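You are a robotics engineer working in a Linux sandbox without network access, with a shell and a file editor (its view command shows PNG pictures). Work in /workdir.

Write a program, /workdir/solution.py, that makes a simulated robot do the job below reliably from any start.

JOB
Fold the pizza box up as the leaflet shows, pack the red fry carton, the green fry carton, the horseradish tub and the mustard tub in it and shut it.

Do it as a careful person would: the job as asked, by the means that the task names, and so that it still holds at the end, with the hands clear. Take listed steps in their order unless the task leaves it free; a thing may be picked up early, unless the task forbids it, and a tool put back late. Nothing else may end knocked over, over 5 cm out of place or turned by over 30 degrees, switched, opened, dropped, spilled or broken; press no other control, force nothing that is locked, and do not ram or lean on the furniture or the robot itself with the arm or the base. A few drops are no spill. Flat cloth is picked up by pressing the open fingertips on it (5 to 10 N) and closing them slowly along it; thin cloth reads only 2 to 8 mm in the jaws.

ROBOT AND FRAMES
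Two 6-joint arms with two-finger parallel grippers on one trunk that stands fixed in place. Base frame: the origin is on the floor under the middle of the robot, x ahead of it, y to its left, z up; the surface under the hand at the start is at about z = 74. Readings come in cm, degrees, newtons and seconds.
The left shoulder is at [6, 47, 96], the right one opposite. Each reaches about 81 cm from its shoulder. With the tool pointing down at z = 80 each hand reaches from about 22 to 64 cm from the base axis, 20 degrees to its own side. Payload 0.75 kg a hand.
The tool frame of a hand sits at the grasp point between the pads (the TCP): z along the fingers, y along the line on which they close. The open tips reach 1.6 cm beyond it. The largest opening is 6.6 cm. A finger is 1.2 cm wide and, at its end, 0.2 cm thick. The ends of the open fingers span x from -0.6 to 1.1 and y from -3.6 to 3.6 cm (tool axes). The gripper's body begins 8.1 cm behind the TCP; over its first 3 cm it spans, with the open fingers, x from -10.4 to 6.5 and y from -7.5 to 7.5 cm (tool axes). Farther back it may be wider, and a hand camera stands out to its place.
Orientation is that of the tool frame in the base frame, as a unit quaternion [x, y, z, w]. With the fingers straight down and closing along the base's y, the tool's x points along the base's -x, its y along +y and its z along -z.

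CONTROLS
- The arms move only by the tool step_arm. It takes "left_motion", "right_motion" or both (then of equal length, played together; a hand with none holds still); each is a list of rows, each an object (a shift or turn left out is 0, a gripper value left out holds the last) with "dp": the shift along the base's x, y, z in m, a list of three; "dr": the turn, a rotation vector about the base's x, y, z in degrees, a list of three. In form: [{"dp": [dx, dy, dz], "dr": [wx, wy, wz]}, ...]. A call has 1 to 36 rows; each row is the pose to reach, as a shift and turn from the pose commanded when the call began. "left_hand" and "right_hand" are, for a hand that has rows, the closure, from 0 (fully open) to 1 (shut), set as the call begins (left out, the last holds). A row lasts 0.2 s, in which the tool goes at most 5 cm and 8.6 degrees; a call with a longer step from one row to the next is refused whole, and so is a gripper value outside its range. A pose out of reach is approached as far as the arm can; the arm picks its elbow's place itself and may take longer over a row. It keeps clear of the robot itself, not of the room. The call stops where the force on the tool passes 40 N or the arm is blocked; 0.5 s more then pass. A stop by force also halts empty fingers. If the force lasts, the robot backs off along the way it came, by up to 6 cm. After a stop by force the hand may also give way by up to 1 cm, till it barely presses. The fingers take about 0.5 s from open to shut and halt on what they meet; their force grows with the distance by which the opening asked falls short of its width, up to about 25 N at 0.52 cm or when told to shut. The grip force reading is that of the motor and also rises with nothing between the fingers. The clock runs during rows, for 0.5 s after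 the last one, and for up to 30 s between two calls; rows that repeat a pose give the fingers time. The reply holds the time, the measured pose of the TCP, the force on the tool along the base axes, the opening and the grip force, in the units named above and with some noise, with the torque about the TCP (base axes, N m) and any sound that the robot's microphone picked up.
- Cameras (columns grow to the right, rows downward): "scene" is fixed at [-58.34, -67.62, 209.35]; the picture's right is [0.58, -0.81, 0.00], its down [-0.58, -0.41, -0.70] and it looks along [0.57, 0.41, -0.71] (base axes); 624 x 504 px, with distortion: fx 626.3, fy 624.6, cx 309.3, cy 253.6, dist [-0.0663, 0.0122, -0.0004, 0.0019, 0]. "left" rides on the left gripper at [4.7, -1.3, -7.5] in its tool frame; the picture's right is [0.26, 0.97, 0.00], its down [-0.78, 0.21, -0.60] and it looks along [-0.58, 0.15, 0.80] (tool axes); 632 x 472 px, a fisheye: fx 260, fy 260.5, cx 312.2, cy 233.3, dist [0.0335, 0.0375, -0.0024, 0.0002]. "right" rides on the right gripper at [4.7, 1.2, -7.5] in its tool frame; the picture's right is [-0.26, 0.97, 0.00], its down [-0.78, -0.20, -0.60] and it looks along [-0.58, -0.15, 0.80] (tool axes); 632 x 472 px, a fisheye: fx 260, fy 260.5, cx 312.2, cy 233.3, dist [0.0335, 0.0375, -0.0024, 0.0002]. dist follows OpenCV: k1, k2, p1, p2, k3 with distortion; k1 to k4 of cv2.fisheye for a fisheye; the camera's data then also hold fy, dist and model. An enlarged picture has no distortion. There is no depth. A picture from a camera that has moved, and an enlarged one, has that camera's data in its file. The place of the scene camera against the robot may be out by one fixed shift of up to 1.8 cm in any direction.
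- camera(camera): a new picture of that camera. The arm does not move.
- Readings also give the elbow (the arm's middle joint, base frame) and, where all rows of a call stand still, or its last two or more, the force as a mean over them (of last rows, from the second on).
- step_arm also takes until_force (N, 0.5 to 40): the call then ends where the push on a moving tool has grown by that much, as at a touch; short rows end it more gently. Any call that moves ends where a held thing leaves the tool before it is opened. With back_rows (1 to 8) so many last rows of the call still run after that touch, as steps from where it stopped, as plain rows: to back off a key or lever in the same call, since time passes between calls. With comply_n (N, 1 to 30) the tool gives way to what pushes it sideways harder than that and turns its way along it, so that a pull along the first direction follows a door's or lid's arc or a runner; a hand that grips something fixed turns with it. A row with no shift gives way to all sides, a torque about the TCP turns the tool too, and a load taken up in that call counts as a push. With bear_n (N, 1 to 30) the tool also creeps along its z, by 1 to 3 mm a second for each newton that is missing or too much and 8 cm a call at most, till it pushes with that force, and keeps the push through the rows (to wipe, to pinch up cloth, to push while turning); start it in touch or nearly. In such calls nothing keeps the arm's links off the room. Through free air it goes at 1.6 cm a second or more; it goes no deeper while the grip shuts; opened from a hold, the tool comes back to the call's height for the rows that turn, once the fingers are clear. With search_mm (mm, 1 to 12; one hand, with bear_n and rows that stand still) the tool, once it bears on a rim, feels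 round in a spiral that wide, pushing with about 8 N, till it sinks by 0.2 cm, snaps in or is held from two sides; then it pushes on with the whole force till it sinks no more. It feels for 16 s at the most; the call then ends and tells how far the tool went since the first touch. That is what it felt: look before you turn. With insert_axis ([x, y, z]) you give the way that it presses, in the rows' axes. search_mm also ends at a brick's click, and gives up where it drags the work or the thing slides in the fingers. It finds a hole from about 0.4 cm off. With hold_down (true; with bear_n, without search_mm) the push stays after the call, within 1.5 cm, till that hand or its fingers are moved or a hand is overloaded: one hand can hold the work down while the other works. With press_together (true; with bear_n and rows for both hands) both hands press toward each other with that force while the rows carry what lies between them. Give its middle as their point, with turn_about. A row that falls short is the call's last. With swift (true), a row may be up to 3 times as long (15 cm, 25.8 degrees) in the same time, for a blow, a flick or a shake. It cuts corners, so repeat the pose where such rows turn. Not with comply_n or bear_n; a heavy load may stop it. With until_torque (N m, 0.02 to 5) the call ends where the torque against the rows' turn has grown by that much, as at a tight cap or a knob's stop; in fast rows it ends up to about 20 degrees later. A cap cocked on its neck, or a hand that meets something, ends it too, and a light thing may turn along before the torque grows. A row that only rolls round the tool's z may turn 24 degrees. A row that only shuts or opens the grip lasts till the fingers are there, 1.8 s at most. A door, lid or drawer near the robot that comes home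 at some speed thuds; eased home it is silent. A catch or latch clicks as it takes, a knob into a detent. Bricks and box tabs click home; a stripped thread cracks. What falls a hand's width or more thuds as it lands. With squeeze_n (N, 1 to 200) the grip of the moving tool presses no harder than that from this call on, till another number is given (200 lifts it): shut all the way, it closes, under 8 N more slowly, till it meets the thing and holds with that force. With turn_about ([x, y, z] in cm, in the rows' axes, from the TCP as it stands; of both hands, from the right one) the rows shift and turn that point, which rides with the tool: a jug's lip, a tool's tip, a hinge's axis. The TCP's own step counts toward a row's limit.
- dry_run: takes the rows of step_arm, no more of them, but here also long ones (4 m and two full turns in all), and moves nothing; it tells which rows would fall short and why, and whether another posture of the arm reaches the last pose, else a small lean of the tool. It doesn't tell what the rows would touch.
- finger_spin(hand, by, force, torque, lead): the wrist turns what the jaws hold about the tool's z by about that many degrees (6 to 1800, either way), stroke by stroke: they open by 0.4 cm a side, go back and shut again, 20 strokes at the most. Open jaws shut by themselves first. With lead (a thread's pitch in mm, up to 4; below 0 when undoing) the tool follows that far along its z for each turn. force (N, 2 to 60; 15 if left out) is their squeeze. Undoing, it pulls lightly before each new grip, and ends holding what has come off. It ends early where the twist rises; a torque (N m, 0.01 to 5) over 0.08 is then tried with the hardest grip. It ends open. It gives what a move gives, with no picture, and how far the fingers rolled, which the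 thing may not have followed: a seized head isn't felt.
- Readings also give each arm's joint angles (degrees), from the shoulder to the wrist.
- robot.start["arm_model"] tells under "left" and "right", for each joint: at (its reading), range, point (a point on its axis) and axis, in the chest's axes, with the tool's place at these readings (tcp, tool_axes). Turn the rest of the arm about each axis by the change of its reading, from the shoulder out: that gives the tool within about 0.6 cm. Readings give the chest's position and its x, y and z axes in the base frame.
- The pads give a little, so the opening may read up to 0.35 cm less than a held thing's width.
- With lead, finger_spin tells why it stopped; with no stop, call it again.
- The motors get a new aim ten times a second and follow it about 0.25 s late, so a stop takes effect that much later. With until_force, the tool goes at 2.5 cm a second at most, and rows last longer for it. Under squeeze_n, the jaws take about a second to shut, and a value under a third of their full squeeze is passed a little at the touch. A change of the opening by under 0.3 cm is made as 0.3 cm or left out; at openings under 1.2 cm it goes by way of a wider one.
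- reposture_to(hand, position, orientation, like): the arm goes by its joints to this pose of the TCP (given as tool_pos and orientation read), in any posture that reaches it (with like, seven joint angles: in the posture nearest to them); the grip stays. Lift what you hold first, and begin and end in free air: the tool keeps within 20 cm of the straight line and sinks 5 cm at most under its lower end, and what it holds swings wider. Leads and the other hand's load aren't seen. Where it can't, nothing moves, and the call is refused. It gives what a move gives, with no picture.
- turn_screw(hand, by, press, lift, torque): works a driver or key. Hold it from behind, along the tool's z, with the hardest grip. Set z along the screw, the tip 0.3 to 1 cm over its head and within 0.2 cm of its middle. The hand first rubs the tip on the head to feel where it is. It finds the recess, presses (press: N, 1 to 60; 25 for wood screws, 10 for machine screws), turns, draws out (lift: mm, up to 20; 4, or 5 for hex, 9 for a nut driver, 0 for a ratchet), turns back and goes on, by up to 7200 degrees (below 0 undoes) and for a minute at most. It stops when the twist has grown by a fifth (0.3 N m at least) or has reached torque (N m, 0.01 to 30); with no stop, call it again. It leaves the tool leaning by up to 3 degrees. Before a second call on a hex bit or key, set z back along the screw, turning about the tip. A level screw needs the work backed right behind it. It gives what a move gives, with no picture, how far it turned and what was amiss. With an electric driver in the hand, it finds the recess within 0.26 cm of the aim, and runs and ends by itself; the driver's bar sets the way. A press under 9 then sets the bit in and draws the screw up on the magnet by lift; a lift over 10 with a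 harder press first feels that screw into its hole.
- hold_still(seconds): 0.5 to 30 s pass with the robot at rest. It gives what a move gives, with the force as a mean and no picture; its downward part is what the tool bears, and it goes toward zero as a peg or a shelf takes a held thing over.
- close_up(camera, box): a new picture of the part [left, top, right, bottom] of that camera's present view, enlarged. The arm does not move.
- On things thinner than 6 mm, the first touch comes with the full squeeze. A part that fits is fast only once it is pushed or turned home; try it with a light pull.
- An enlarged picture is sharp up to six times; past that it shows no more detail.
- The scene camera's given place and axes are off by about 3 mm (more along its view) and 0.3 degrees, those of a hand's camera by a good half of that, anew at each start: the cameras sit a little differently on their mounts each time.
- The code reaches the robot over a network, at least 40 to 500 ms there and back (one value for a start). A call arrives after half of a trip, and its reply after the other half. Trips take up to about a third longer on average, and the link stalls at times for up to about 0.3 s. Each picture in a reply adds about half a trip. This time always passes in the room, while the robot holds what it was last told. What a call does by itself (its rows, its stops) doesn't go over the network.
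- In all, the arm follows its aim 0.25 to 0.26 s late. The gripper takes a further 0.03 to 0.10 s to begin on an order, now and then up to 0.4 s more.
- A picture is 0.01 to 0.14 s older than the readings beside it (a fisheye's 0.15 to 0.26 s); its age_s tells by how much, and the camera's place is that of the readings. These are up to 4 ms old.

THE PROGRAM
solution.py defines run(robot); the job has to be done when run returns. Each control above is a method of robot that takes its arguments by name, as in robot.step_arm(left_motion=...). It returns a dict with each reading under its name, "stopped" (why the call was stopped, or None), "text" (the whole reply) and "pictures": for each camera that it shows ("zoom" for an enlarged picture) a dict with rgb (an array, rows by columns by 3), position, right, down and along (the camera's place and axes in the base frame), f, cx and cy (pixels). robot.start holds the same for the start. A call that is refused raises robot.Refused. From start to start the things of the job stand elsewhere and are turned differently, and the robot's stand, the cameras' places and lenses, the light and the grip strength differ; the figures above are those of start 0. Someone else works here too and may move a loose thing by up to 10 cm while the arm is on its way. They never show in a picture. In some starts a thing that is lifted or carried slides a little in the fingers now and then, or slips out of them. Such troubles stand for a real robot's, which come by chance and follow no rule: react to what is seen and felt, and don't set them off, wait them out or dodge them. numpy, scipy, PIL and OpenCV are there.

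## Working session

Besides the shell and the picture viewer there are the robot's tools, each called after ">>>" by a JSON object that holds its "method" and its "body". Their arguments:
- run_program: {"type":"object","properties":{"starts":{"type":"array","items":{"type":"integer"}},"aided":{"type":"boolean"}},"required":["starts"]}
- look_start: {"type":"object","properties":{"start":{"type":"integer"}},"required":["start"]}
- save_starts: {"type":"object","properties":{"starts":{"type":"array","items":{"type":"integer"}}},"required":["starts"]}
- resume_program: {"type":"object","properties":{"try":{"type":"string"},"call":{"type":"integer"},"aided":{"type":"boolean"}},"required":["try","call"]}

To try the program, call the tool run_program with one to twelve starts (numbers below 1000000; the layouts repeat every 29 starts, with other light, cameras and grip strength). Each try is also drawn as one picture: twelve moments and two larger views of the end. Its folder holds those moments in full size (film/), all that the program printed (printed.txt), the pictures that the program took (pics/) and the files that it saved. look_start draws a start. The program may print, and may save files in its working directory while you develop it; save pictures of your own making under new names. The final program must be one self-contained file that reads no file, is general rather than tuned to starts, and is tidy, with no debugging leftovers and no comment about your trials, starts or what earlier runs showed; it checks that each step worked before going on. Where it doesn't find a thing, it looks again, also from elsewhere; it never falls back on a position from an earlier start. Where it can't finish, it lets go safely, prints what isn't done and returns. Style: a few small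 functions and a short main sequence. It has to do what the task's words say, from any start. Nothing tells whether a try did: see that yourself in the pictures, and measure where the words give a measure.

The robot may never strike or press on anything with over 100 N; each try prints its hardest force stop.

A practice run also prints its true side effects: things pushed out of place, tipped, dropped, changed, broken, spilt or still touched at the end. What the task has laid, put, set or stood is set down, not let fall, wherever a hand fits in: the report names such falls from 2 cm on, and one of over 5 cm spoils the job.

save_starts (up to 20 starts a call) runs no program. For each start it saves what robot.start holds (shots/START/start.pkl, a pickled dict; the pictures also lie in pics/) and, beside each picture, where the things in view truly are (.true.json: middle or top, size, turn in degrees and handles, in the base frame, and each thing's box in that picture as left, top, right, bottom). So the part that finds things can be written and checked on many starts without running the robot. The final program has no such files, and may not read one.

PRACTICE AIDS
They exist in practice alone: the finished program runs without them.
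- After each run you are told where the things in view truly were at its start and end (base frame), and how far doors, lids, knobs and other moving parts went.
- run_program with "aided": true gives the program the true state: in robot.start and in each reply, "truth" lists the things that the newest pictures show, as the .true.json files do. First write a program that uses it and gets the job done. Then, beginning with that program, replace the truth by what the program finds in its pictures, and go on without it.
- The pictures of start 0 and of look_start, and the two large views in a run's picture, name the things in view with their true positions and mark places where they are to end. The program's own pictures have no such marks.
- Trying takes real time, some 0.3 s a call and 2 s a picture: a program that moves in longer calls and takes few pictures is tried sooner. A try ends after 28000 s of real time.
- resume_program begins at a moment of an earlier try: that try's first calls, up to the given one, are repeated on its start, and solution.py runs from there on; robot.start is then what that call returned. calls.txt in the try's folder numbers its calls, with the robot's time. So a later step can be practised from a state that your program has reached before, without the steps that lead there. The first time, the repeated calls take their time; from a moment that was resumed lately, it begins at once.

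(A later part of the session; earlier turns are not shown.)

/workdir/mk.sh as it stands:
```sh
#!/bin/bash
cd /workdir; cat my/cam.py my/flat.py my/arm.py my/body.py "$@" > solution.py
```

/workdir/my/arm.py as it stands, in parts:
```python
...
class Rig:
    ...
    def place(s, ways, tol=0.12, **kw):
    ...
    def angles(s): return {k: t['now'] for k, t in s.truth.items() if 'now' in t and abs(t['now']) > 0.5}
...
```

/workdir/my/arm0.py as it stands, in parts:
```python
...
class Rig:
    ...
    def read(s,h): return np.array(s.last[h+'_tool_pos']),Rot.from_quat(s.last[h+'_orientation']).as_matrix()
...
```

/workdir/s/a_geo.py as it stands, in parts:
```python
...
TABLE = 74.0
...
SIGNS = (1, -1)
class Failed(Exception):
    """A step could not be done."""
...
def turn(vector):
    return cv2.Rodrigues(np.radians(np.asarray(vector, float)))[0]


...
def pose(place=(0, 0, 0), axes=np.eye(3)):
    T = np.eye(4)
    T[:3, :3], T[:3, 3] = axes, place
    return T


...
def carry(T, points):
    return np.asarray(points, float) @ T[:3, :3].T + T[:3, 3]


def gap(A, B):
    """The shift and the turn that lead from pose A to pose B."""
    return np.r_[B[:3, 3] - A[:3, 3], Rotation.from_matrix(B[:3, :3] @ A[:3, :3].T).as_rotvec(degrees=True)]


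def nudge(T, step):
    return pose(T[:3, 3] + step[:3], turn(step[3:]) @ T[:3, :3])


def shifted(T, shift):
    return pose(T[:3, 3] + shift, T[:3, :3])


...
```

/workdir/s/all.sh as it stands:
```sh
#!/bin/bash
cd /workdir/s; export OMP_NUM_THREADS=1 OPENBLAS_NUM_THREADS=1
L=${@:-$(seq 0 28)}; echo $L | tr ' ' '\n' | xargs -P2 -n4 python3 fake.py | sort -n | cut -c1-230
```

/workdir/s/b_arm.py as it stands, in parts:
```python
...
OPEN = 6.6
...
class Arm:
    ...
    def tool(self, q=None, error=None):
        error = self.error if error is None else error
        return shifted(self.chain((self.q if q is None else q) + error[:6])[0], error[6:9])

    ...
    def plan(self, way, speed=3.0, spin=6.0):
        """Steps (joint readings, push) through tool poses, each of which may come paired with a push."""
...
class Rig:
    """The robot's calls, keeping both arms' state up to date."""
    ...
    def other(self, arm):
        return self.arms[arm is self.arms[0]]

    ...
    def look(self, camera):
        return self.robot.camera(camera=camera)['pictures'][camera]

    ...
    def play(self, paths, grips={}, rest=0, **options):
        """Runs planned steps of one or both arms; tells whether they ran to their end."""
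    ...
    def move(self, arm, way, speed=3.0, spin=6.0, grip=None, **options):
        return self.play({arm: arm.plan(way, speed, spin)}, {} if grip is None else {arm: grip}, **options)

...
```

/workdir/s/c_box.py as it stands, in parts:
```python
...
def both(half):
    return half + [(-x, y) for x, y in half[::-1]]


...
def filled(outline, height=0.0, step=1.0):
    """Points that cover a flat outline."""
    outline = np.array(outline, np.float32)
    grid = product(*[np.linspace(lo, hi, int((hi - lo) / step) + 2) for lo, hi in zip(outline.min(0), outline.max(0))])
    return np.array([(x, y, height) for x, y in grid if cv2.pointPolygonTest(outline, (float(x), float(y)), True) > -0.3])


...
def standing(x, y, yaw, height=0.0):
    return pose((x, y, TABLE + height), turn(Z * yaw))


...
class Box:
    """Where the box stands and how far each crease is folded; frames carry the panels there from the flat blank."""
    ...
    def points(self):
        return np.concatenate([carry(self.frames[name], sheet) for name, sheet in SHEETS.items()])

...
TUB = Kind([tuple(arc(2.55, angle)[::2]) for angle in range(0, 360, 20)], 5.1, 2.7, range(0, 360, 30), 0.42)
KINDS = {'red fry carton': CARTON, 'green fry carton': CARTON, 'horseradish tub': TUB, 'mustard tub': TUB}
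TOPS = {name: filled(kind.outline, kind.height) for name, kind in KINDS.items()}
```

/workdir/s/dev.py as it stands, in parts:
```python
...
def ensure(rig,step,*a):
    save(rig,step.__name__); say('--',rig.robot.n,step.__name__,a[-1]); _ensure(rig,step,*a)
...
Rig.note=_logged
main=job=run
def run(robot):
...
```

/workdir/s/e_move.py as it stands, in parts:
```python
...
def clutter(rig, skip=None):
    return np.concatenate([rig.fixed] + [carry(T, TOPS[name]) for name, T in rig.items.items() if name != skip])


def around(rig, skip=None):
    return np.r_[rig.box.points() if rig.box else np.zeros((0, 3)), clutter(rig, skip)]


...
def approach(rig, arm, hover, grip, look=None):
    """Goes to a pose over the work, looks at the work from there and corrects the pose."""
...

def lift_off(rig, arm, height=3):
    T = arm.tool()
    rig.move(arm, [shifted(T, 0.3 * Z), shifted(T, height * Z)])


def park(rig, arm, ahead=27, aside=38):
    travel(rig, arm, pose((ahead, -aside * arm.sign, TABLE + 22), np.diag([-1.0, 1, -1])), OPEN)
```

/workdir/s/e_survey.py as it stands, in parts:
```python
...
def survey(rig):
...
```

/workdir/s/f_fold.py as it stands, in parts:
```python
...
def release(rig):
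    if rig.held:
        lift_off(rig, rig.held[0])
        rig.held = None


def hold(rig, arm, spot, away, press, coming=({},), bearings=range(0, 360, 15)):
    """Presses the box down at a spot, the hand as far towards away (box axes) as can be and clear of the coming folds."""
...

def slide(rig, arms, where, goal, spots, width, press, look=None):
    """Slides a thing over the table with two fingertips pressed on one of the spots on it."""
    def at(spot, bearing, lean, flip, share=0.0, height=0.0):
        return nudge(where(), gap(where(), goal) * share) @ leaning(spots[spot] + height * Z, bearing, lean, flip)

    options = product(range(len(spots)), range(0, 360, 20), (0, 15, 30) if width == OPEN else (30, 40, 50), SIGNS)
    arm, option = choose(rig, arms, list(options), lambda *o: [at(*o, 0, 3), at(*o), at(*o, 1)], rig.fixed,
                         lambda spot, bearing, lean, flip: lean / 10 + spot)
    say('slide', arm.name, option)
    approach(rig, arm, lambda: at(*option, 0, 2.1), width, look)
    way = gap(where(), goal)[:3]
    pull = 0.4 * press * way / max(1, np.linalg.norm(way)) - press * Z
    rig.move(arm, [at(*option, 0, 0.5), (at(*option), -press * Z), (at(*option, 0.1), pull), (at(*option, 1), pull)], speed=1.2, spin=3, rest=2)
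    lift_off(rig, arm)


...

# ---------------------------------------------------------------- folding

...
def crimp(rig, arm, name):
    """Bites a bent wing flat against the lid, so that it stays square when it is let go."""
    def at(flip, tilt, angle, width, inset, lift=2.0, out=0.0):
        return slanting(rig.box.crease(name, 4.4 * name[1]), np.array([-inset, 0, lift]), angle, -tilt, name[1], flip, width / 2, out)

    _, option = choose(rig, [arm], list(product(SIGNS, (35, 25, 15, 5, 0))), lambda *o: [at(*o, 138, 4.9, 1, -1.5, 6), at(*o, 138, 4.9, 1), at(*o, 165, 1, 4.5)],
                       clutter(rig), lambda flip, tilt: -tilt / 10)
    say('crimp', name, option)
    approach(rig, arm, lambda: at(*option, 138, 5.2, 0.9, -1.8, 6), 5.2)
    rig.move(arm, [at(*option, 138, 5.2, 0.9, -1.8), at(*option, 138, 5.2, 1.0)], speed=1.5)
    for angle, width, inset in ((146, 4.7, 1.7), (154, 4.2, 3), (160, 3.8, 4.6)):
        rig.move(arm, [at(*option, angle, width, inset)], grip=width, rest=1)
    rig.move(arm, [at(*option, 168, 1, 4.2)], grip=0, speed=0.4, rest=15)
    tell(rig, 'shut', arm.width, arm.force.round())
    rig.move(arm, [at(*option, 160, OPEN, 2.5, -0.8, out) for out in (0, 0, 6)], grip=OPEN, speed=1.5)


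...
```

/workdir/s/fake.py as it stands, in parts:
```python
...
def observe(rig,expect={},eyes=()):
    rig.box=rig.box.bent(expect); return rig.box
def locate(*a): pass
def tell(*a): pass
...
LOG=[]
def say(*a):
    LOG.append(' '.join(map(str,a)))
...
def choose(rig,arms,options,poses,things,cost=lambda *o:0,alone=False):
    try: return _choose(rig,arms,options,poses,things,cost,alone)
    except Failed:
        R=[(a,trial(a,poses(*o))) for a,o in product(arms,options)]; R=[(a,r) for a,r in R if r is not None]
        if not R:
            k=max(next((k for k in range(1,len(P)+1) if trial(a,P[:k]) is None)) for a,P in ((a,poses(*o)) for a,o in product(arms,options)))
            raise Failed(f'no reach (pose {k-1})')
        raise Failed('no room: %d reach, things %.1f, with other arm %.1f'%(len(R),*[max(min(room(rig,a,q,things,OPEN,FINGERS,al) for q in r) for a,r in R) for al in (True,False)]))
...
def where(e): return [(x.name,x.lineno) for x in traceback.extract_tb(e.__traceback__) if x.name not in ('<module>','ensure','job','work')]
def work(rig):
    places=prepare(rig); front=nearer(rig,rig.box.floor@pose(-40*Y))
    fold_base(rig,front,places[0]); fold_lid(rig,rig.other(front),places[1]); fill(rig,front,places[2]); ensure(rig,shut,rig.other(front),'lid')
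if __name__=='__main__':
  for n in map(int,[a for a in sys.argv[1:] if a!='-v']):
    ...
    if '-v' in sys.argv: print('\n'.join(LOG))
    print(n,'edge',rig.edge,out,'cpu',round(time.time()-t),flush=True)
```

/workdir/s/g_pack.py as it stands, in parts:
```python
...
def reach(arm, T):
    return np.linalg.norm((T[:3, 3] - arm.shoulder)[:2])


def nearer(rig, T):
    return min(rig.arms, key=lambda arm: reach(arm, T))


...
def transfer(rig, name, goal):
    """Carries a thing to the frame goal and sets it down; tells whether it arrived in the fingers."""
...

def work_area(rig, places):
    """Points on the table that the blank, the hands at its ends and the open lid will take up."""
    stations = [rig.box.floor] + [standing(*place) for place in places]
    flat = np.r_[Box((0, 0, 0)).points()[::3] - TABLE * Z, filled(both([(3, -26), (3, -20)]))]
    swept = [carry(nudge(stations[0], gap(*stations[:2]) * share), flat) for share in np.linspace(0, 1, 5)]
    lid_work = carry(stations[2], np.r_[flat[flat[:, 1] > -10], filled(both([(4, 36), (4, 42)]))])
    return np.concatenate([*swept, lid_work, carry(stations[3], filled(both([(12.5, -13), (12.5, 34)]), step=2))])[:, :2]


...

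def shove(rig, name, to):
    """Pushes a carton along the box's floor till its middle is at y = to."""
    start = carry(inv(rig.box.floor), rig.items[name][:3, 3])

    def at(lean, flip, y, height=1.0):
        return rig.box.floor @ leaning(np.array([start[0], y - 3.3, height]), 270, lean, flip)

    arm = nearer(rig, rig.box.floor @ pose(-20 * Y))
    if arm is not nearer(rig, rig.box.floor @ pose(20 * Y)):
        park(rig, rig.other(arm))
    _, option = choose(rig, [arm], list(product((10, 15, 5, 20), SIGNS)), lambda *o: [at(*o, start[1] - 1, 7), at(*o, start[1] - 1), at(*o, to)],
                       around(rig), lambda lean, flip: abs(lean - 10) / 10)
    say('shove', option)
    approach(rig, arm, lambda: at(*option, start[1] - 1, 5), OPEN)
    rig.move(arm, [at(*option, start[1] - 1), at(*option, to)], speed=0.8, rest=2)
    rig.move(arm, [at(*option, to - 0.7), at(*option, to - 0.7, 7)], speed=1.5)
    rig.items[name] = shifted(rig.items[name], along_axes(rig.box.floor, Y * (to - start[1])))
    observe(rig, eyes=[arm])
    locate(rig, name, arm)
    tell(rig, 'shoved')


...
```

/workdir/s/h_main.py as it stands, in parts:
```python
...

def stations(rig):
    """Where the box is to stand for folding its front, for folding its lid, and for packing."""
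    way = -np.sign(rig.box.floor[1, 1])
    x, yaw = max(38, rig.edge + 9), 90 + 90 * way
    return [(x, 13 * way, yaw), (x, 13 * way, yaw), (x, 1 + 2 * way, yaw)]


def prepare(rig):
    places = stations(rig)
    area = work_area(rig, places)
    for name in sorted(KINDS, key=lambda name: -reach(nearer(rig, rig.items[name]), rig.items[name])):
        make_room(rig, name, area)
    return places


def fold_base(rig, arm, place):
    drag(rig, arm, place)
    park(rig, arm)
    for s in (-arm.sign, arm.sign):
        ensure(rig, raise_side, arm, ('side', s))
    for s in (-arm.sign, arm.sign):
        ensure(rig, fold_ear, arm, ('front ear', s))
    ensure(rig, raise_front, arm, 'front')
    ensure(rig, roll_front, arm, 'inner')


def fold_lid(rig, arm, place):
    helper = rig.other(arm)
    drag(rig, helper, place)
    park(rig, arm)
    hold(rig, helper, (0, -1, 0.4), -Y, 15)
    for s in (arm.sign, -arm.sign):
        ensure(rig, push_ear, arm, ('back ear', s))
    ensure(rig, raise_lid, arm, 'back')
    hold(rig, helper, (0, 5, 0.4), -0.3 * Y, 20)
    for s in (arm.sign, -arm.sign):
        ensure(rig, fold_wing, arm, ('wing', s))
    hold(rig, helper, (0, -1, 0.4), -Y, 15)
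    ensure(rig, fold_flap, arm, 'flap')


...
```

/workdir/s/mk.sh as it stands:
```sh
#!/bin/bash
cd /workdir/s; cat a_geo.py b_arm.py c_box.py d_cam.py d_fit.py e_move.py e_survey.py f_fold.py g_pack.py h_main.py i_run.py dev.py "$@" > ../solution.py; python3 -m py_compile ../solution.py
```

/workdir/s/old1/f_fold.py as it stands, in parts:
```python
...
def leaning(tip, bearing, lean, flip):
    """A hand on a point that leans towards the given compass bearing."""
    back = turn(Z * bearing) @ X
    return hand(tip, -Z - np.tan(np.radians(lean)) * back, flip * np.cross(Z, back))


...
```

View /workdir/my/a.png

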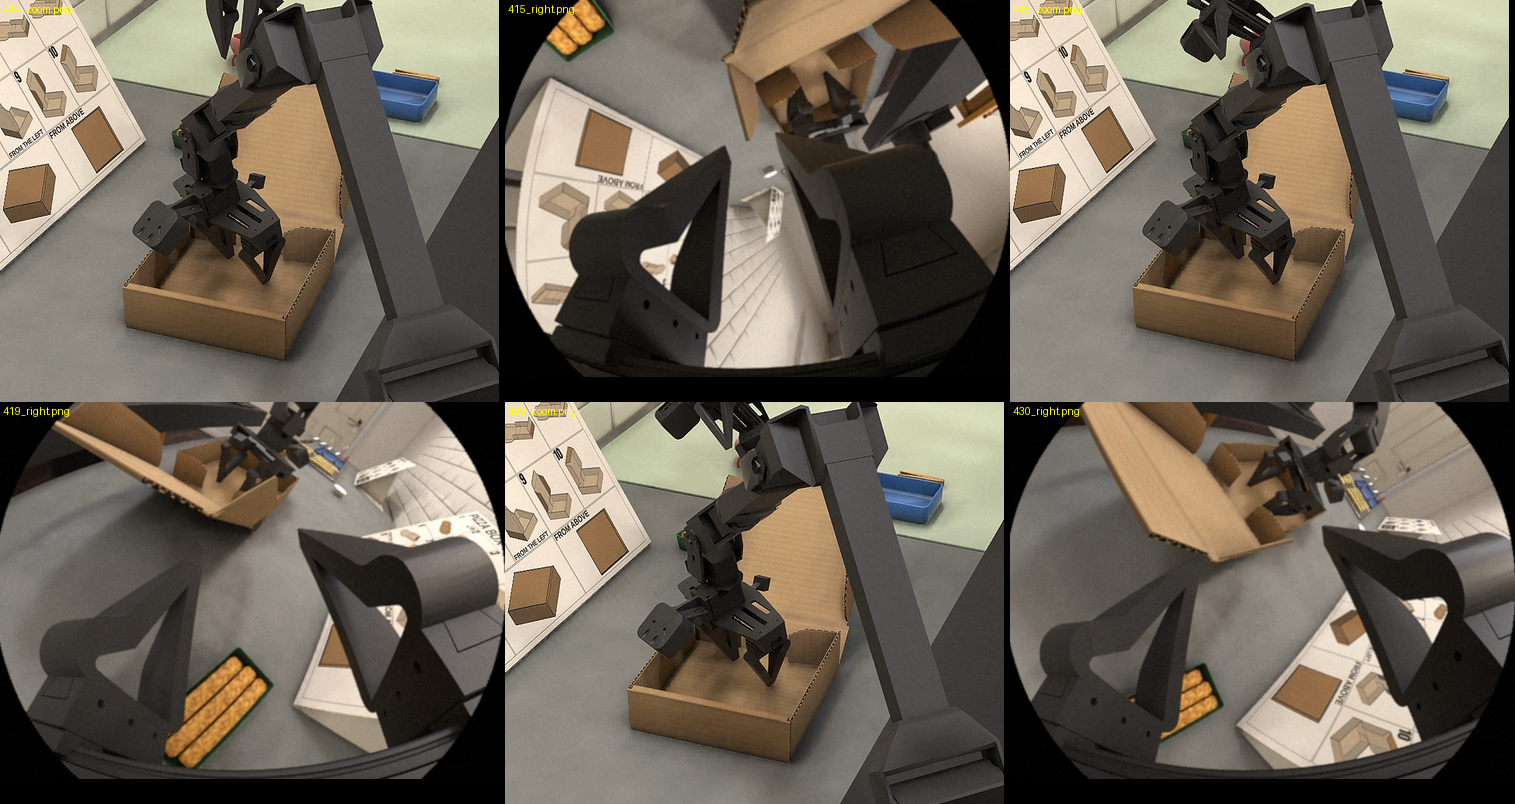

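```bash
cd /workdir/s; python3 - <<'E'
s=open('f_fold.py').read()
a=s.index("def slide("); b=s.index("# ---------------------------------------------------------------- folding")
s=s[:a]+'''def slide(rig, spots, where, goal, width, press, look=None):
    """Slides a thing over the table to the frame goal, each of the given arms pressing on one of its spots."""
    def at(spot, bearing, lean, flip, share=0.0, height=0.0):
        return nudge(where(), gap(where(), goal) * share) @ leaning(spot + height * Z, bearing, lean, flip)

    def way(option):
        pull = at(*option, 1)[:3, 3] - at(*option)[:3, 3]
        pull = 0.4 * press * pull / max(1, np.linalg.norm(pull)) - press * Z
        return [at(*option, 0, 1.3), at(*option, 0, 0.5)] + [(at(*option), -press * Z * k / 3) for k in (1, 2, 3)] + [
            (at(*option, share), pull) for share in np.linspace(0, 1, count)]

    chosen, first = {}, where()
    for arm in spots:
        options = product(spots[arm], range(0, 360, 20), (0, 15, 30) if width == OPEN else (20, 30, 40, 50), SIGNS)
        _, chosen[arm] = choose(rig, [arm], list(options), lambda *o: [at(*o, 0, 3), at(*o), at(*o, 1), at(*o, 1, 3)], around(rig, goal),
                                lambda spot, bearing, lean, flip: lean / 10 + np.linalg.norm(spot - spots[arm][0]) / 8, alone=True)
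        say('slide', arm.name, chosen[arm])
        approach(rig, arm, lambda: at(*chosen[arm], 0, 2.1), width, look)
        if np.linalg.norm(gap(first, where())[:3]) > 1.5:
            return False
    count = 3 + int(max(np.linalg.norm(gap(at(*option), at(*option, 1))[:3]) for option in chosen.values()))
    rig.play({arm: arm.plan(way(option), 9, 20) for arm, option in chosen.items()}, rest=2)
    lift_off(rig, *chosen)
    return True


def drag(rig, front, place, slack):
    """Brings the box to a place; while the lid lies flat, a second hand on it turns the box as well."""
    release(rig)
    spots = {front: [y * Y + 0.4 * Z for y in ((0, 4, -4) if rig.box.angles['front'] > 10 else (-4, 2, -12, -18))]}
    if rig.box.angles['back'] < 10:
        spots[rig.other(front)] = [y * Y + 0.4 * Z for y in (27, 30, 22)]
    for _ in range(4):
        goal = standing(*place[:2], place[2] if len(spots) > 1 else rig.box.place[2])
        off = gap(rig.box.floor, goal)
        if np.linalg.norm(off[:3]) < slack and abs(off[5]) < 2.5 * slack:
            return
        park(rig, rig.other(front))
        if slide(rig, spots, lambda: rig.box.floor, goal, OPEN, 8):
            rig.box = Box((*place[:2], rig.box.place[2] + off[5]), rig.box.angles)
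            observe(rig, eyes=list(spots))
            tell(rig, 'dragged')
    raise Failed('the box does not slide')


'''+s[b:]
s=s.replace("around(rig, goal),\n","rig.fixed,\n")
s=s.replace('''    rig.move(arm, [at(*option, 138, 5.2, 0.9, -1.8), at(*option, 138, 5.2, 1.0)], speed=1.5)
''','''    rig.move(arm, [at(*option, 138, 5.2, 0.9, -1.8)], speed=1.5)
    peek(rig, arm)
    rig.move(arm, [at(*option, 138, 5.2, 1.0)], speed=1.5)
    peek(rig, arm)
''').replace('''grip=width, rest=1)
''','''grip=width, rest=1)
        peek(rig, arm)
''')
open('f_fold.py','w').write(s)
s=open('e_move.py').read()
a=s.index("def lift_off"); b=s.index("def park")
s=s[:a]+'''def lift_off(rig, *arms):
    rig.play({arm: arm.plan([shifted(arm.tool(), height * Z) for height in (0.3, 3)]) for arm in arms})


'''+s[b:]
open('e_move.py','w').write(s)
s=open('g_pack.py').read()
a=s.index("def work_area"); b=s.index("def shove")
s=s[:a]+'''def work_area(rig, folding, packing):
    """Points on the table that the blank, the hands at its ends and the open lid will take up."""
    flat, station = Box((0, 0, 0)).points() - TABLE * Z, standing(*folding)
    swept = [carry(nudge(rig.box.floor, gap(rig.box.floor, station) * share), flat) for share in np.linspace(0, 1, 5)]
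    ends = carry(station, np.r_[filled(both([(4, -26), (4, -20)])), filled(both([(5, 36), (5, 42)]))])
    return np.concatenate([*swept, ends, carry(standing(*packing), filled(both([(12.5, -13), (12.5, 36)])))])[:, :2]


def make_room(rig, name, area):
    """Brings a thing out of the work area and within easy reach, if it is not."""
    def good(T, margin):
        outline = carry(T, TOPS[name])[:, :2]
        return 27 < reach(arm, T) < 58 - margin and outline[:, 0].min() > rig.edge + margin and taken.query(outline)[0].min() > 1 + margin

    for _ in range(5):
        T = rig.items[name]
        arm, taken = nearer(rig, T), cKDTree(area)
        if good(T, 0):
            return
        far = reach(arm, T) > 58
        taken = cKDTree(np.r_[area, clutter(rig, name)[:, :2], rig.barred])
        steps = product(range(-30, 31, 2), range(-30, 31, 2), (0,) if far or KINDS[name] is TUB else range(-90, 90, 15))
        spots = (pose(T[:3, 3] + (x, y, 0), turn(Z * yaw) @ T[:3, :3]) for x, y, yaw in sorted(steps, key=lambda step: np.hypot(*step[:2]) + abs(step[2]) / 30))
        if far:
            taken = cKDTree(np.r_[around(rig, name)[:, :2], rig.barred]) if far and False else taken
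        goal = next((spot for spot in spots if good(spot, 1.2)), None)
        say('room', name, T[:2, 3], goal is not None and goal[:2, 3])
        if goal is None:
            return
        if not far:
            transfer(rig, name, goal)
        elif slide(rig, {arm: [KINDS[name].height * Z]}, lambda: rig.items[name], goal, 2.5, 3, lambda: locate(rig, name, arm)):
            rig.items[name] = goal
            locate(rig, name, arm)


'''+s[b:]
s=s.replace('''        if far:
            taken = cKDTree(np.r_[around(rig, name)[:, :2], rig.barred]) if far and False else taken
''','')
open('g_pack.py','w').write(s)
s=open('h_main.py').read()
a=s.index("def stations")
s=s[:a]+'''def stations(rig):
    """Where the box is to stand for folding and for packing; it keeps the way round that it lies."""
    way = -np.sign(rig.box.floor[1, 1])
    return (max(38, rig.edge + 9), 10 * way, 90 + 90 * way), (max(36, rig.edge + 8), -0.6 * way, 90 + 90 * way)


def clear_table(rig):
    area = work_area(rig, *stations(rig))
    for name in sorted(KINDS, key=lambda name: -reach(nearer(rig, rig.items[name]), rig.items[name])):
        make_room(rig, name, area)


def fold_base(rig, arm):
    drag(rig, arm, stations(rig)[0], 1.2)
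    for s in (-arm.sign, arm.sign):
        ensure(rig, raise_side, arm, ('side', s))
    for s in (-arm.sign, arm.sign):
        ensure(rig, fold_ear, arm, ('front ear', s))
    ensure(rig, raise_front, arm, 'front')
    ensure(rig, roll_front, arm, 'inner')


def fold_lid(rig, arm):
    helper = rig.other(arm)
    drag(rig, helper, stations(rig)[0], 1.6)
    park(rig, arm)
    hold(rig, helper, (0, -1, 0.4), -Y, 15)
    for s in (arm.sign, -arm.sign):
        ensure(rig, push_ear, arm, ('back ear', s))
    ensure(rig, raise_lid, arm, 'back')
    hold(rig, helper, (0, 5, 0.4), -0.3 * Y, 20)
    for s in (arm.sign, -arm.sign):
        ensure(rig, fold_wing, arm, ('wing', s))
    hold(rig, helper, (0, -1, 0.4), -Y, 15)
    ensure(rig, fold_flap, arm, 'flap')


def fill(rig, arm):
    drag(rig, arm, stations(rig)[1], 1.2)
    for name in KINDS:
        ensure(rig, pack, name)


'''
s=s.replace("    drag(rig, arm, stations(rig)[0], 1.2)\n","    drag(rig, arm, stations(rig)[0], 1.2)\n    park(rig, arm)\n")
open('h_main.py','w').write(s)
s=open('fake.py').read()
a=s.index("def work(rig)"); b=s.index("if __name__")
s=s[:a]+'''def survey(rig): pass
def peek(*a): pass
def work(rig):
    global Rig
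    keep=Rig; Rig=lambda robot: rig
    try: job(None)
    finally: Rig=keep
'''+s[b:]
s=s.replace("print(n,'edge',rig.edge,out,","print(n,'edge',rig.edge,out,[l[5:8]+('!' if l.endswith('False') else '%.0f'%np.linalg.norm(np.diff(np.array(re.findall(r'-?[\\d.]+',l),float).reshape(2,2),axis=0))) for l in LOG if l[:4]=='room'],")
open('fake.py','w').write(s)
s=open('dev.py').read()
s=s.replace("main=job=run","def peek(rig,arm):\n    p=rig.look(arm.name); tell(rig,'peek',p['k'],arm.width)\nmain=job=run")
open('dev.py','w').write(s)
E
cat > i_run.py <<'E'
def run(robot):
    rig = Rig(robot)
    survey(rig)
    clear_table(rig)
    front = nearer(rig, rig.box.floor @ pose(-40 * Y))
    fold_base(rig, front)
    fold_lid(rig, rig.other(front))
    fill(rig, front)
    ensure(rig, shut, rig.other(front), 'lid')
E
./all.sh
```

```text
0 edge 22.5 FAILED no room: 20 reach, things -0.6, with other arm -0.6 [('run', 8), ('fill', 55), ('pack', 130), ('transfer', 37), ('choose', 37)] ['-- 150 pack red fry carton'] ['gre10', 'red!'] cpu 19
1 edge 27.5 FAILED no room: 21 reach, things -2.1, with other arm -2.1 [('run', 8), ('fill', 55), ('pack', 130), ('transfer', 37), ('choose', 37)] ['-- 148 pack red fry carton'] ['mus6', 'red!'] cpu 17
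2 edge 18.5 FAILED no room: 20 reach, things -1.4, with other arm -1.4 [('run', 8), ('fill', 55), ('pack', 130), ('transfer', 37), ('choose', 37)] ['-- 156 pack red fry carton'] ['gre3', 'red!', 'mus8'] cpu 21
3 edge 23.5 FAILED no room: 20 reach, things -1.0, with other arm -1.0 [('run', 8), ('fill', 55), ('pack', 130), ('transfer', 37), ('choose', 37)] ['-- 152 pack red fry carton'] ['gre12', 'hor8', 'red!'] cpu 23
4 edge 22.5 ok 648s 212 calls ['gre13', 'mus2', 'red4'] cpu 23
5 edge 27.5 ok 653s 213 calls ['gre17', 'red7', 'hor6'] cpu 24
6 edge 22.5 FAILED no reach (pose 2) [('run', 4), ('clear_table', 23), ('make_room', 89), ('slide', 48), ('choose', 36)] [] ['gre16'] cpu 1
7 edge 27.5 FAILED no reach (pose 2) [('run', 4), ('clear_table', 23), ('make_room', 89), ('slide', 48), ('choose', 36)] [] ['gre14'] cpu 1
8 edge 27.5 FAILED no reach (pose 2) [('run', 4), ('clear_table', 23), ('make_room', 89), ('slide', 48), ('choose', 36)] [] ['gre23'] cpu 1
9 edge 27.5 ok 619s 201 calls ['gre!', 'red!', 'hor4'] cpu 33
10 edge 27.5 ok 641s 212 calls ['gre6', 'mus3', 'red!', 'hor2'] cpu 32
11 edge 22.5 ok 646s 208 calls ['gre10', 'red33'] cpu 26
12 edge 18.5 ok 657s 215 calls ['gre4', 'red30', 'mus2'] cpu 33
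13 edge 32.5 FAILED no room: 14 reach, things -2.2, with other arm -2.2 [('run', 8), ('fill', 55), ('pack', 130), ('transfer', 37), ('choose', 37)] ['-- 148 pack red fry carton'] ['gre!', 'mus2', 'red!'] cpu 19
14 edge 22.5 FAILED no reach (pose 2) [('run', 8), ('fill', 55), ('pack', 130), ('transfer', 37), ('choose', 36)] ['-- 162 pack red fry carton'] ['gre0', 'red28', 'hor14'] cpu 23
15 edge 27.5 FAILED no reach (pose 0) [('run', 8), ('fill', 55), ('pack', 130), ('transfer', 37), ('choose', 36)] ['-- 167 pack green fry carton'] ['mus11', 'gre!', 'red6'] cpu 17
16 edge 27.5 FAILED no room: 20 reach, things -0.2, with other arm -0.2 [('run', 8), ('fill', 55), ('pack', 130), ('transfer', 37), ('choose', 37)] ['-- 148 pack red fry carton'] ['gre6', 'red!'] cpu 22
17 edge 27.5 FAILED no reach (pose 2) [('run', 4), ('clear_table', 23), ('make_room', 89), ('slide', 48), ('choose', 36)] [] ['mus30'] cpu 1
18 edge 27.5 FAILED no room: 21 reach, things -0.3, with other arm -0.3 [('run', 8), ('fill', 55), ('pack', 130), ('transfer', 37), ('choose', 37)] ['-- 144 pack red fry carton'] ['red!'] cpu 14
19 edge 32.5 FAILED no room: 18 reach, things -0.7, with other arm -0.7 [('run', 8), ('fill', 55), ('pack', 130), ('transfer', 37), ('choose', 37)] ['-- 156 pack red fry carton'] ['gre!', 'mus4', 'red!', 'hor2'] cpu 18
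20 edge 28.5 FAILED no room: 21 reach, things -0.5, with other arm -0.5 [('run', 8), ('fill', 55), ('pack', 130), ('transfer', 37), ('choose', 37)] ['-- 144 pack red fry carton'] ['gre!', 'red!'] cpu 17
21 edge 27.5 FAILED no reach (pose 2) [('run', 4), ('clear_table', 23), ('make_room', 89), ('slide', 48), ('choose', 36)] [] ['gre14'] cpu 1
22 edge 22.5 ok 643s 212 calls ['mus4', 'gre2', 'red!', 'hor6'] cpu 21
23 edge 22.5 FAILED no room: 21 reach, things -1.3, with other arm -1.3 [('run', 8), ('fill', 55), ('pack', 130), ('transfer', 37), ('choose', 37)] ['-- 156 pack red fry carton'] ['gre10', 'red!', 'hor2'] cpu 18
24 edge 22.5 FAILED no room: 15 reach, things -0.5, with other arm -0.5 [('run', 8), ('fill', 55), ('pack', 130), ('transfer', 37), ('choose', 37)] ['-- 156 pack red fry carton'] ['gre6', 'red!', 'mus2'] cpu 17
25 edge 22.5 FAILED no room: 17 reach, things -1.4, with other arm -1.4 [('run', 8), ('fill', 55), ('pack', 130), ('transfer', 37), ('choose', 37)] ['-- 144 pack red fry carton'] ['red!'] cpu 16
26 edge 27.5 FAILED no room: 20 reach, things -1.4, with other arm -1.4 [('run', 8), ('fill', 55), ('pack', 130), ('transfer', 37), ('choose', 37)] ['-- 154 pack red fry carton'] ['gre2', 'red!', 'hor10'] cpu 15
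27 edge 27.5 ok 645s 208 calls ['gre4', 'red11'] cpu 17
28 edge 27.5 FAILED no room: 6 reach, things -0.6, with other arm -0.6 [('run', 9), ('shut', 368), ('lower_lid', 355), ('choose', 37)] ['-- 196 shut lid'] ['mus12', 'gre4', 'red23'] cpu 23
```

```bash
cd /workdir/s; ls -la; wc -l *.py; cat mk.sh all.sh
```

```text
total 2800
drwxr-xr-x 4 agent agent    4096 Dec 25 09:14 .
drwxr-xr-x 9 agent agent    4096 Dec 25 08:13 ..
-rw-r--r-- 1 agent agent 2687442 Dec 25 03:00 a.png
-rw-r--r-- 1 agent agent    3034 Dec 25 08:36 a_geo.py
-rwxr-xr-x 1 agent agent     174 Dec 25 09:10 all.sh
-rw-r--r-- 1 agent agent   10060 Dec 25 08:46 b_arm.py
-rw-r--r-- 1 agent agent    5542 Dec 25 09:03 c_box.py
-rw-r--r-- 1 agent agent    7241 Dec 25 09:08 d_cam.py
-rw-r--r-- 1 agent agent    4559 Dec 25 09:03 d_fit.py
-rw-r--r-- 1 agent agent    6796 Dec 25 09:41 dev.py
-rw-r--r-- 1 agent agent    5357 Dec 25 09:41 e_move.py
-rw-r--r-- 1 agent agent    4950 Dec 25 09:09 e_survey.py
-rw-r--r-- 1 agent agent   21683 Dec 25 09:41 f_fold.py
-rw-r--r-- 1 agent agent    3369 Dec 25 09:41 fake.py
-rw-r--r-- 1 agent agent    1496 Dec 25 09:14 feas.py
-rw-r--r-- 1 agent agent    6430 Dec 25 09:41 g_pack.py
-rw-r--r-- 1 agent agent    1874 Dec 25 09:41 h_main.py
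-rw-r--r-- 1 agent agent     259 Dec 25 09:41 i_run.py
-rwxr-xr-x 1 agent agent      98 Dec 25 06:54 last.sh
-rw-r--r-- 1 agent agent    1988 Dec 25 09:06 lib.py
-rwxr-xr-x 1 agent agent     204 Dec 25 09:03 mk.sh
-rw-r--r-- 1 agent agent     413 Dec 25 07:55 off.py
drwxr-xr-x 2 agent agent    4096 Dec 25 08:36 old1
-rwxr-xr-x 1 agent agent     144 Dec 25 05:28 res.sh
drwxr-xr-x 2 agent agent    4096 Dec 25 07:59 st
-rw-r--r-- 1 agent agent    1200 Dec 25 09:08 t.py
-rw-r--r-- 1 agent agent     584 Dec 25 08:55 t2.py
-rw-r--r-- 1 agent agent      71 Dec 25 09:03 x1.py
-rw-r--r-- 1 agent agent     448 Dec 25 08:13 x2.py
-rw-r--r-- 1 agent agent     859 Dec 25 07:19 x3.py
   93 a_geo.py
  188 b_arm.py
  104 c_box.py
  138 d_cam.py
   90 d_fit.py
  114 dev.py
  116 e_move.py
   99 e_survey.py
  396 f_fold.py
   65 fake.py
   23 feas.py
  135 g_pack.py
   57 h_main.py
    9 i_run.py
   30 lib.py
    9 off.py
   19 t.py
   10 t2.py
    2 x1.py
    9 x2.py
   15 x3.py
 1721 total
#!/bin/bash
cd /workdir/s; cat a_geo.py b_arm.py c_box.py d_cam.py d_fit.py e_move.py e_survey.py f_fold.py g_pack.py h_main.py i_run.py dev.py "$@" > ../solution.py; python3 -m py_compile ../solution.py
#!/bin/bash
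cd /workdir/s; export OMP_NUM_THREADS=1 OPENBLAS_NUM_THREADS=1
L=${@:-$(seq 0 28)}; echo $L | tr ' ' '\n' | xargs -P2 -n4 python3 fake.py | sort -n | cut -c1-230
```

```bash
cd /workdir/s; cat a_geo.py b_arm.py
```

```text
"""Folds a pizza box, packs two fry cartons and two sauce tubs in it and shuts it (cm, degrees, newtons)."""
from collections import namedtuple
from itertools import product

import cv2
import numpy as np
from scipy.ndimage import map_coordinates
from scipy.optimize import least_squares
from scipy.spatial import cKDTree
from scipy.spatial.distance import cdist
from scipy.spatial.transform import Rotation

TABLE = 74.0
X, Y, Z = np.eye(3)
SIGNS = (1, -1)


class Failed(Exception):
    """A step could not be done."""


# ---------------------------------------------------------------- poses

def turn(vector):
    return cv2.Rodrigues(np.radians(np.asarray(vector, float)))[0]


def unit(vector):
    return np.asarray(vector, float) / np.linalg.norm(vector)


def pose(place=(0, 0, 0), axes=np.eye(3)):
    T = np.eye(4)
    T[:3, :3], T[:3, 3] = axes, place
    return T


def inv(T):
    return pose(-T[:3, :3].T @ T[:3, 3], T[:3, :3].T)


def carry(T, points):
    return np.asarray(points, float) @ T[:3, :3].T + T[:3, 3]


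def gap(A, B):
    """The shift and the turn that lead from pose A to pose B."""
    return np.r_[B[:3, 3] - A[:3, 3], Rotation.from_matrix(B[:3, :3] @ A[:3, :3].T).as_rotvec(degrees=True)]


def nudge(T, step):
    return pose(T[:3, 3] + step[:3], turn(step[3:]) @ T[:3, :3])


def shifted(T, shift):
    return pose(T[:3, 3] + shift, T[:3, :3])


def arc(radius, angle, along=0.0):
    """A point in a crease's frame: x is the panel lying flat, z its inner side, y runs along the crease."""
    return np.array([radius * np.cos(np.radians(angle)), along, radius * np.sin(np.radians(angle))])


def hand(tip, pointing, closing, offset=0.0):
    """The tool pose that has the fingertip at tool y = offset on the given point."""
    z = unit(pointing)
    y = unit(closing - z * np.dot(closing, z))
    axes = np.array([np.cross(y, z), y, z]).T
    return pose(tip - axes @ (0.27, offset, 1.6), axes)


def leaning(tip, bearing, lean, flip):
    """A hand on a point that leans towards the given compass bearing, with its fingers side by side."""
    back = turn(Z * bearing) @ X
    return hand(tip, -Z - np.tan(np.radians(lean)) * back, flip * np.cross(Z, back))


def astride(H, tip, elevation, offset, flip, tilt=0):
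    """A hand across the crease H that comes from the given elevation; offset > 0 means its outer finger's tip."""
    return H @ hand(tip, -arc(1, elevation, np.tan(np.radians(tilt))), flip * arc(1, elevation - 90), flip * offset)


def slanting(H, tip, angle, tilt, end, flip, offset=0.0, out=0.0):
    """A hand with its pads at an angle about the crease H. It points along the crease from the given end,
    or by tilt towards it; offset > 0 means the tip of the finger that is ahead in the sense of folding."""
    pointing = -end * Y * np.cos(np.radians(tilt)) - arc(np.sin(np.radians(tilt)), angle)
    return H @ hand(tip - out * pointing, pointing, flip * arc(1, angle + 90), flip * offset)


def along_axes(H, vector):
    return H[:3, :3] @ np.asarray(vector, float)


# ---------------------------------------------------------------- arms

JOINTS = [0, 1, 3, 4, 5, 6]
UPPER, FORE, TOOL = np.array([5.95, 0, 30]), 30.0, 20.0
FRICTION = np.array([0.3, 0.5, 0.45, 0.17, 0.18, 0.33])
STIFFNESS = np.array([100.0, 400, 400, 30, 65, 18])
SAG = np.array([0, 0.9, 0.45, 0, 0, 0])
OPEN = 6.6
FINGER = np.array([(.3, .3, 1, .6), (.3, .55, -.1, .8), (-.2, .85, -1.4, .9), (.9, .85, -1.4, .9), (-.7, 1.3, -3.2, 1.1),
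                   (1.3, 1.3, -3.2, 1.1), (-1.2, 1.7, -5.5, 1.4), (1.6, 1.7, -5.5, 1.4)])
PALM = np.array([(x, y, -9, 1.9) for x in (-2.2, 1.4) for y in (-6, -3, 0, 3, 6)] + [
    (5, 0, -7.6, 1.7), (-5.5, 0, -11.5, 1.8), (-9, 0, -11.8, 3), (0, 0, -12, 3), (0, 0, -16, 3.5), (0, 0, -20, 3.6)])
FINGERS = 2 * len(FINGER)


class Arm:
    """Kinematics of one arm, with what has been learnt of its reading errors and its sag."""

    def __init__(self, name, start):
        model, camera = start['arm_model'][name], start['pictures'][name]
        self.name, self.sign = name, (-1 if name == 'left' else 1)
        self.shoulder = np.add(model['point'][1], start['chest position'])
        self.limits = np.array(model['range'])[JOINTS]
        self.limits[2, 1] = 157
        self.q = np.array(model['at'])[JOINTS]
        self.goal = self.q.copy()
        self.error = np.zeros(15)
        self.bias, self.slack, self.push = -SAG, np.zeros(6), np.zeros(3)
        self.width, self.force, self.adrift = OPEN, np.zeros(3), False
        self.sent = pose(self.chain(self.q + self.bias)[0][:3, 3], np.diag([-1.0, 1, -1]))
        self.mount = inv(self.chain(self.q)[0]) @ camera_pose(camera)

    def chain(self, q):
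        """The tool's pose, the joints' axes and a point on each."""
        upper = turn(Z * self.sign * q[0]) @ turn(Y * q[1])
        fore = upper @ turn(Y * q[2]) @ turn(Z * self.sign * q[3])
        tool = fore @ turn(Y * q[4]) @ turn(Z * self.sign * q[5])
        elbow = self.shoulder + upper @ UPPER
        wrist = elbow + FORE * fore[:, 2]
        axes = [Z * self.sign, upper[:, 1], upper[:, 1], fore[:, 2] * self.sign, fore[:, 1], tool[:, 2] * self.sign]
        return pose(wrist + TOOL * tool[:, 2], tool), np.array(axes), np.array([self.shoulder] * 2 + [elbow] + [wrist] * 3)

    def tool(self, q=None, error=None):
        error = self.error if error is None else error
        return shifted(self.chain((self.q if q is None else q) + error[:6])[0], error[6:9])

    def eye(self, q=None, error=None):
        error = self.error if error is None else error
        return self.tool(q, error) @ self.mount @ pose(error[9:12], turn(error[12:]))

    def solve(self, T, near=None, margin=1.5):
        """The joint readings for a tool pose, or None where it is out of reach."""
        wrist = T[:3, 3] - TOOL * T[:3, 2] - self.error[6:9] - self.shoulder
        upper, crook = np.linalg.norm(UPPER), np.arctan2(UPPER[0], UPPER[2])
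        cosine = (wrist @ wrist - upper ** 2 - FORE ** 2) / (2 * upper * FORE)
        if abs(cosine) > np.cos(np.radians(3.5 * margin)):
            return None
        bend, swing = np.arccos(cosine), np.arctan2(wrist[1], wrist[0])
        rise = np.arctan2(np.hypot(*wrist[:2]), wrist[2]) - np.arctan2(FORE * np.sin(bend), upper + FORE * cosine) - crook
        M = (turn(Z * np.degrees(swing)) @ turn(Y * np.degrees(rise + bend + crook))).T @ T[:3, :3]
        found = [np.degrees([self.sign * swing, rise, bend + crook, self.sign * np.arctan2(s * M[1, 2], s * M[0, 2]),
                             s * np.arccos(np.clip(M[2, 2], -1, 1)), self.sign * np.arctan2(s * M[2, 1], -s * M[2, 0])])
                 - self.error[:6] for s in (1, -1)]
        q = found[0] if near is None else min(found, key=lambda q: abs(q[3] - near[3]))
        return q if np.all((q > self.limits[:, 0] + margin) & (q < self.limits[:, 1] - margin)) else None

    def spheres(self, q=None, width=None):
        """Fingers, hand and forearm as spheres (x, y, z, radius), the fingers first."""
        T, _, points = self.chain((self.goal if q is None else q) + self.error[:6])
        finger = FINGER + [0, (self.width if width is None else width) / 2, 0, 0]
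        parts = np.r_[finger, finger * [1, -1, 1, 1], PALM]
        fore = points[3] + np.linspace(0.15, 1, 7)[:, None] * (points[2] - points[3])
        return np.c_[np.r_[carry(T, parts[:, :3]), fore] + self.error[6:9], np.r_[parts[:, 3], [3.6] * 7]]

    def body(self):
        """The whole arm as spheres, where it is now."""
        elbow = self.chain(self.q)[2][2]
        return np.r_[self.spheres(self.q), np.c_[np.linspace(self.shoulder - 15 * Z, self.shoulder, 4), [6] * 4], np.c_[np.linspace(self.shoulder, elbow, 9), [4.5] * 9]]

    def plan(self, way, speed=3.0, spin=6.0):
        """Steps (joint readings, push) through tool poses, each of which may come paired with a push."""
        T0, push0, q, steps = self.tool(self.goal), self.push, self.goal, []
        for stop in way:
            T, push = stop if isinstance(stop, tuple) else (stop, np.zeros(3))
            d = gap(T0, T)
            n = int(np.ceil(max(np.linalg.norm(d[:3]) / speed, np.linalg.norm(d[3:]) / spin, np.linalg.norm(push - push0) / 3, 0.1)))
            for share in np.arange(1, n + 1) / n:
                last, q = q, self.solve(nudge(T0, d * share), q)
                if q is None or np.abs(q - last).max() > 60:
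                    raise Failed(f'the {self.name} arm cannot reach {T[:3, 3].round()}')
                steps.append((q, push0 + (push - push0) * share))
            T0, push0 = T, push
        return steps

    def command(self, q, push):
        """The pose to send for a step: it leads the joints by their sag, their friction and the strain of the push."""
        self.slack = np.clip(self.slack + (q - self.goal) / 0.1, -1, 1)
        self.goal, self.push = q, push
        T, axes, points = self.chain(q)
        strain = np.cross(axes, carry(T, 1.6 * Z) - points) @ push / STIFFNESS
        return self.chain(q + self.bias + FRICTION * self.slack + strain)[0]

    def learn(self):
        self.bias = np.clip(self.bias + np.clip(self.goal - self.q, -1, 1), -SAG - 1.5, 1.5 - SAG)
        self.goal = self.q.copy()


class Rig:
    """The robot's calls, keeping both arms' state up to date."""

    def __init__(self, robot):
        self.robot = robot
        self.arms = [Arm(name, robot.start) for name in ('left', 'right')]
        self.clicks, self.held = 0, None
        self.greys, self.scene, self.scene_error = {}, robot.start['pictures']['scene'], np.zeros(6)
        self.box, self.items, self.fixed = None, {}, np.zeros((0, 3))
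        self.note(robot.start)

    def other(self, arm):
        return self.arms[arm is self.arms[0]]

    def note(self, reply):
        for arm in self.arms:
            arm.q = np.array(reply[arm.name + '_joint angles'])[JOINTS]
            arm.force = np.array(reply[arm.name + '_wrist_force'])
            arm.width = reply[arm.name + '_finger_gap']
        self.clicks += reply['text'].count('click')
        return reply

    def look(self, camera):
        return self.robot.camera(camera=camera)['pictures'][camera]

    def wait(self, seconds):
        self.note(self.robot.hold_still(seconds=seconds))

    def play(self, paths, grips={}, rest=0, **options):
        """Runs planned steps of one or both arms; tells whether they ran to their end."""
        count = max(map(len, paths.values())) + rest
        marks = [[arm.sent for arm in paths]]
        for k in range(count):
            steps = [(A, gap(A, arm.command(*path[min(k, len(path) - 1)]))) for A, (arm, path) in zip(marks[-1], paths.items())]
            n = 1 + int(max(max(np.linalg.norm(d[:3]) / 4.8, np.linalg.norm(d[3:]) / 8.4) for _, d in steps))
            marks += [[nudge(A, d * share) for A, d in steps] for share in np.arange(1, n + 1) / n]
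        for first in range(1, len(marks), 36):
            for arm, poses in zip(paths, zip(*marks[first:first + 36])):
                options[arm.name + '_motion'] = [{'dp': (d[:3] / 100).tolist(), 'dr': d[3:].tolist()} for d in (gap(arm.sent, T) for T in poses)]
                arm.sent = poses[-1]
                if arm in grips:
                    options[arm.name + '_hand'] = float(np.clip(1 - grips[arm] / OPEN, 0, 1))
            reply = self.note(self.robot.step_arm(**options))
            if reply['stopped']:
                for arm in self.arms:
                    arm.goal, arm.sent, arm.push, arm.adrift = arm.q.copy(), arm.chain(arm.q)[0], np.zeros(3), True
                return False
            for arm in paths:
                if f'{arm.name} hand out of reach' in reply['text']:
                    self.resume(arm)
                    return False
        return True

    def move(self, arm, way, speed=3.0, spin=6.0, grip=None, **options):
        return self.play({arm: arm.plan(way, speed, spin)}, {} if grip is None else {arm: grip}, **options)

    def resume(self, arm):
        """A stop leaves the commanded pose unknown; this sets it anew, in free air."""
        arm.sent = arm.command(arm.q, np.zeros(3))
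        self.note(self.robot.reposture_to(hand=arm.name, position=arm.sent[:3, 3].tolist(),
                                          orientation=Rotation.from_matrix(arm.sent[:3, :3]).as_quat().tolist()))
        arm.adrift = False

    def insist(self, arm, way, within=0.12, most=22):
        """Pushes harder along the given way till the tool has got as far as it was sent."""
        for _ in range(4):
            T = arm.tool(arm.goal)
            short = (T[:3, 3] - arm.tool()[:3, 3]) @ way
            if short < within or arm.push @ way > most or not self.move(arm, [(T, arm.push + way * min(4, 5 * short + 0.5))], rest=1):
                return

    def settle(self, arm, T, within=0.12):
        """Brings the tool onto T in free air by its readings."""
        for _ in range(2):
            arm.learn()
            if np.linalg.norm(arm.tool()[:3, 3] - T[:3, 3]) < within:
                return
            self.move(arm, [T], 1.5, 3, rest=1)
        arm.learn()
```

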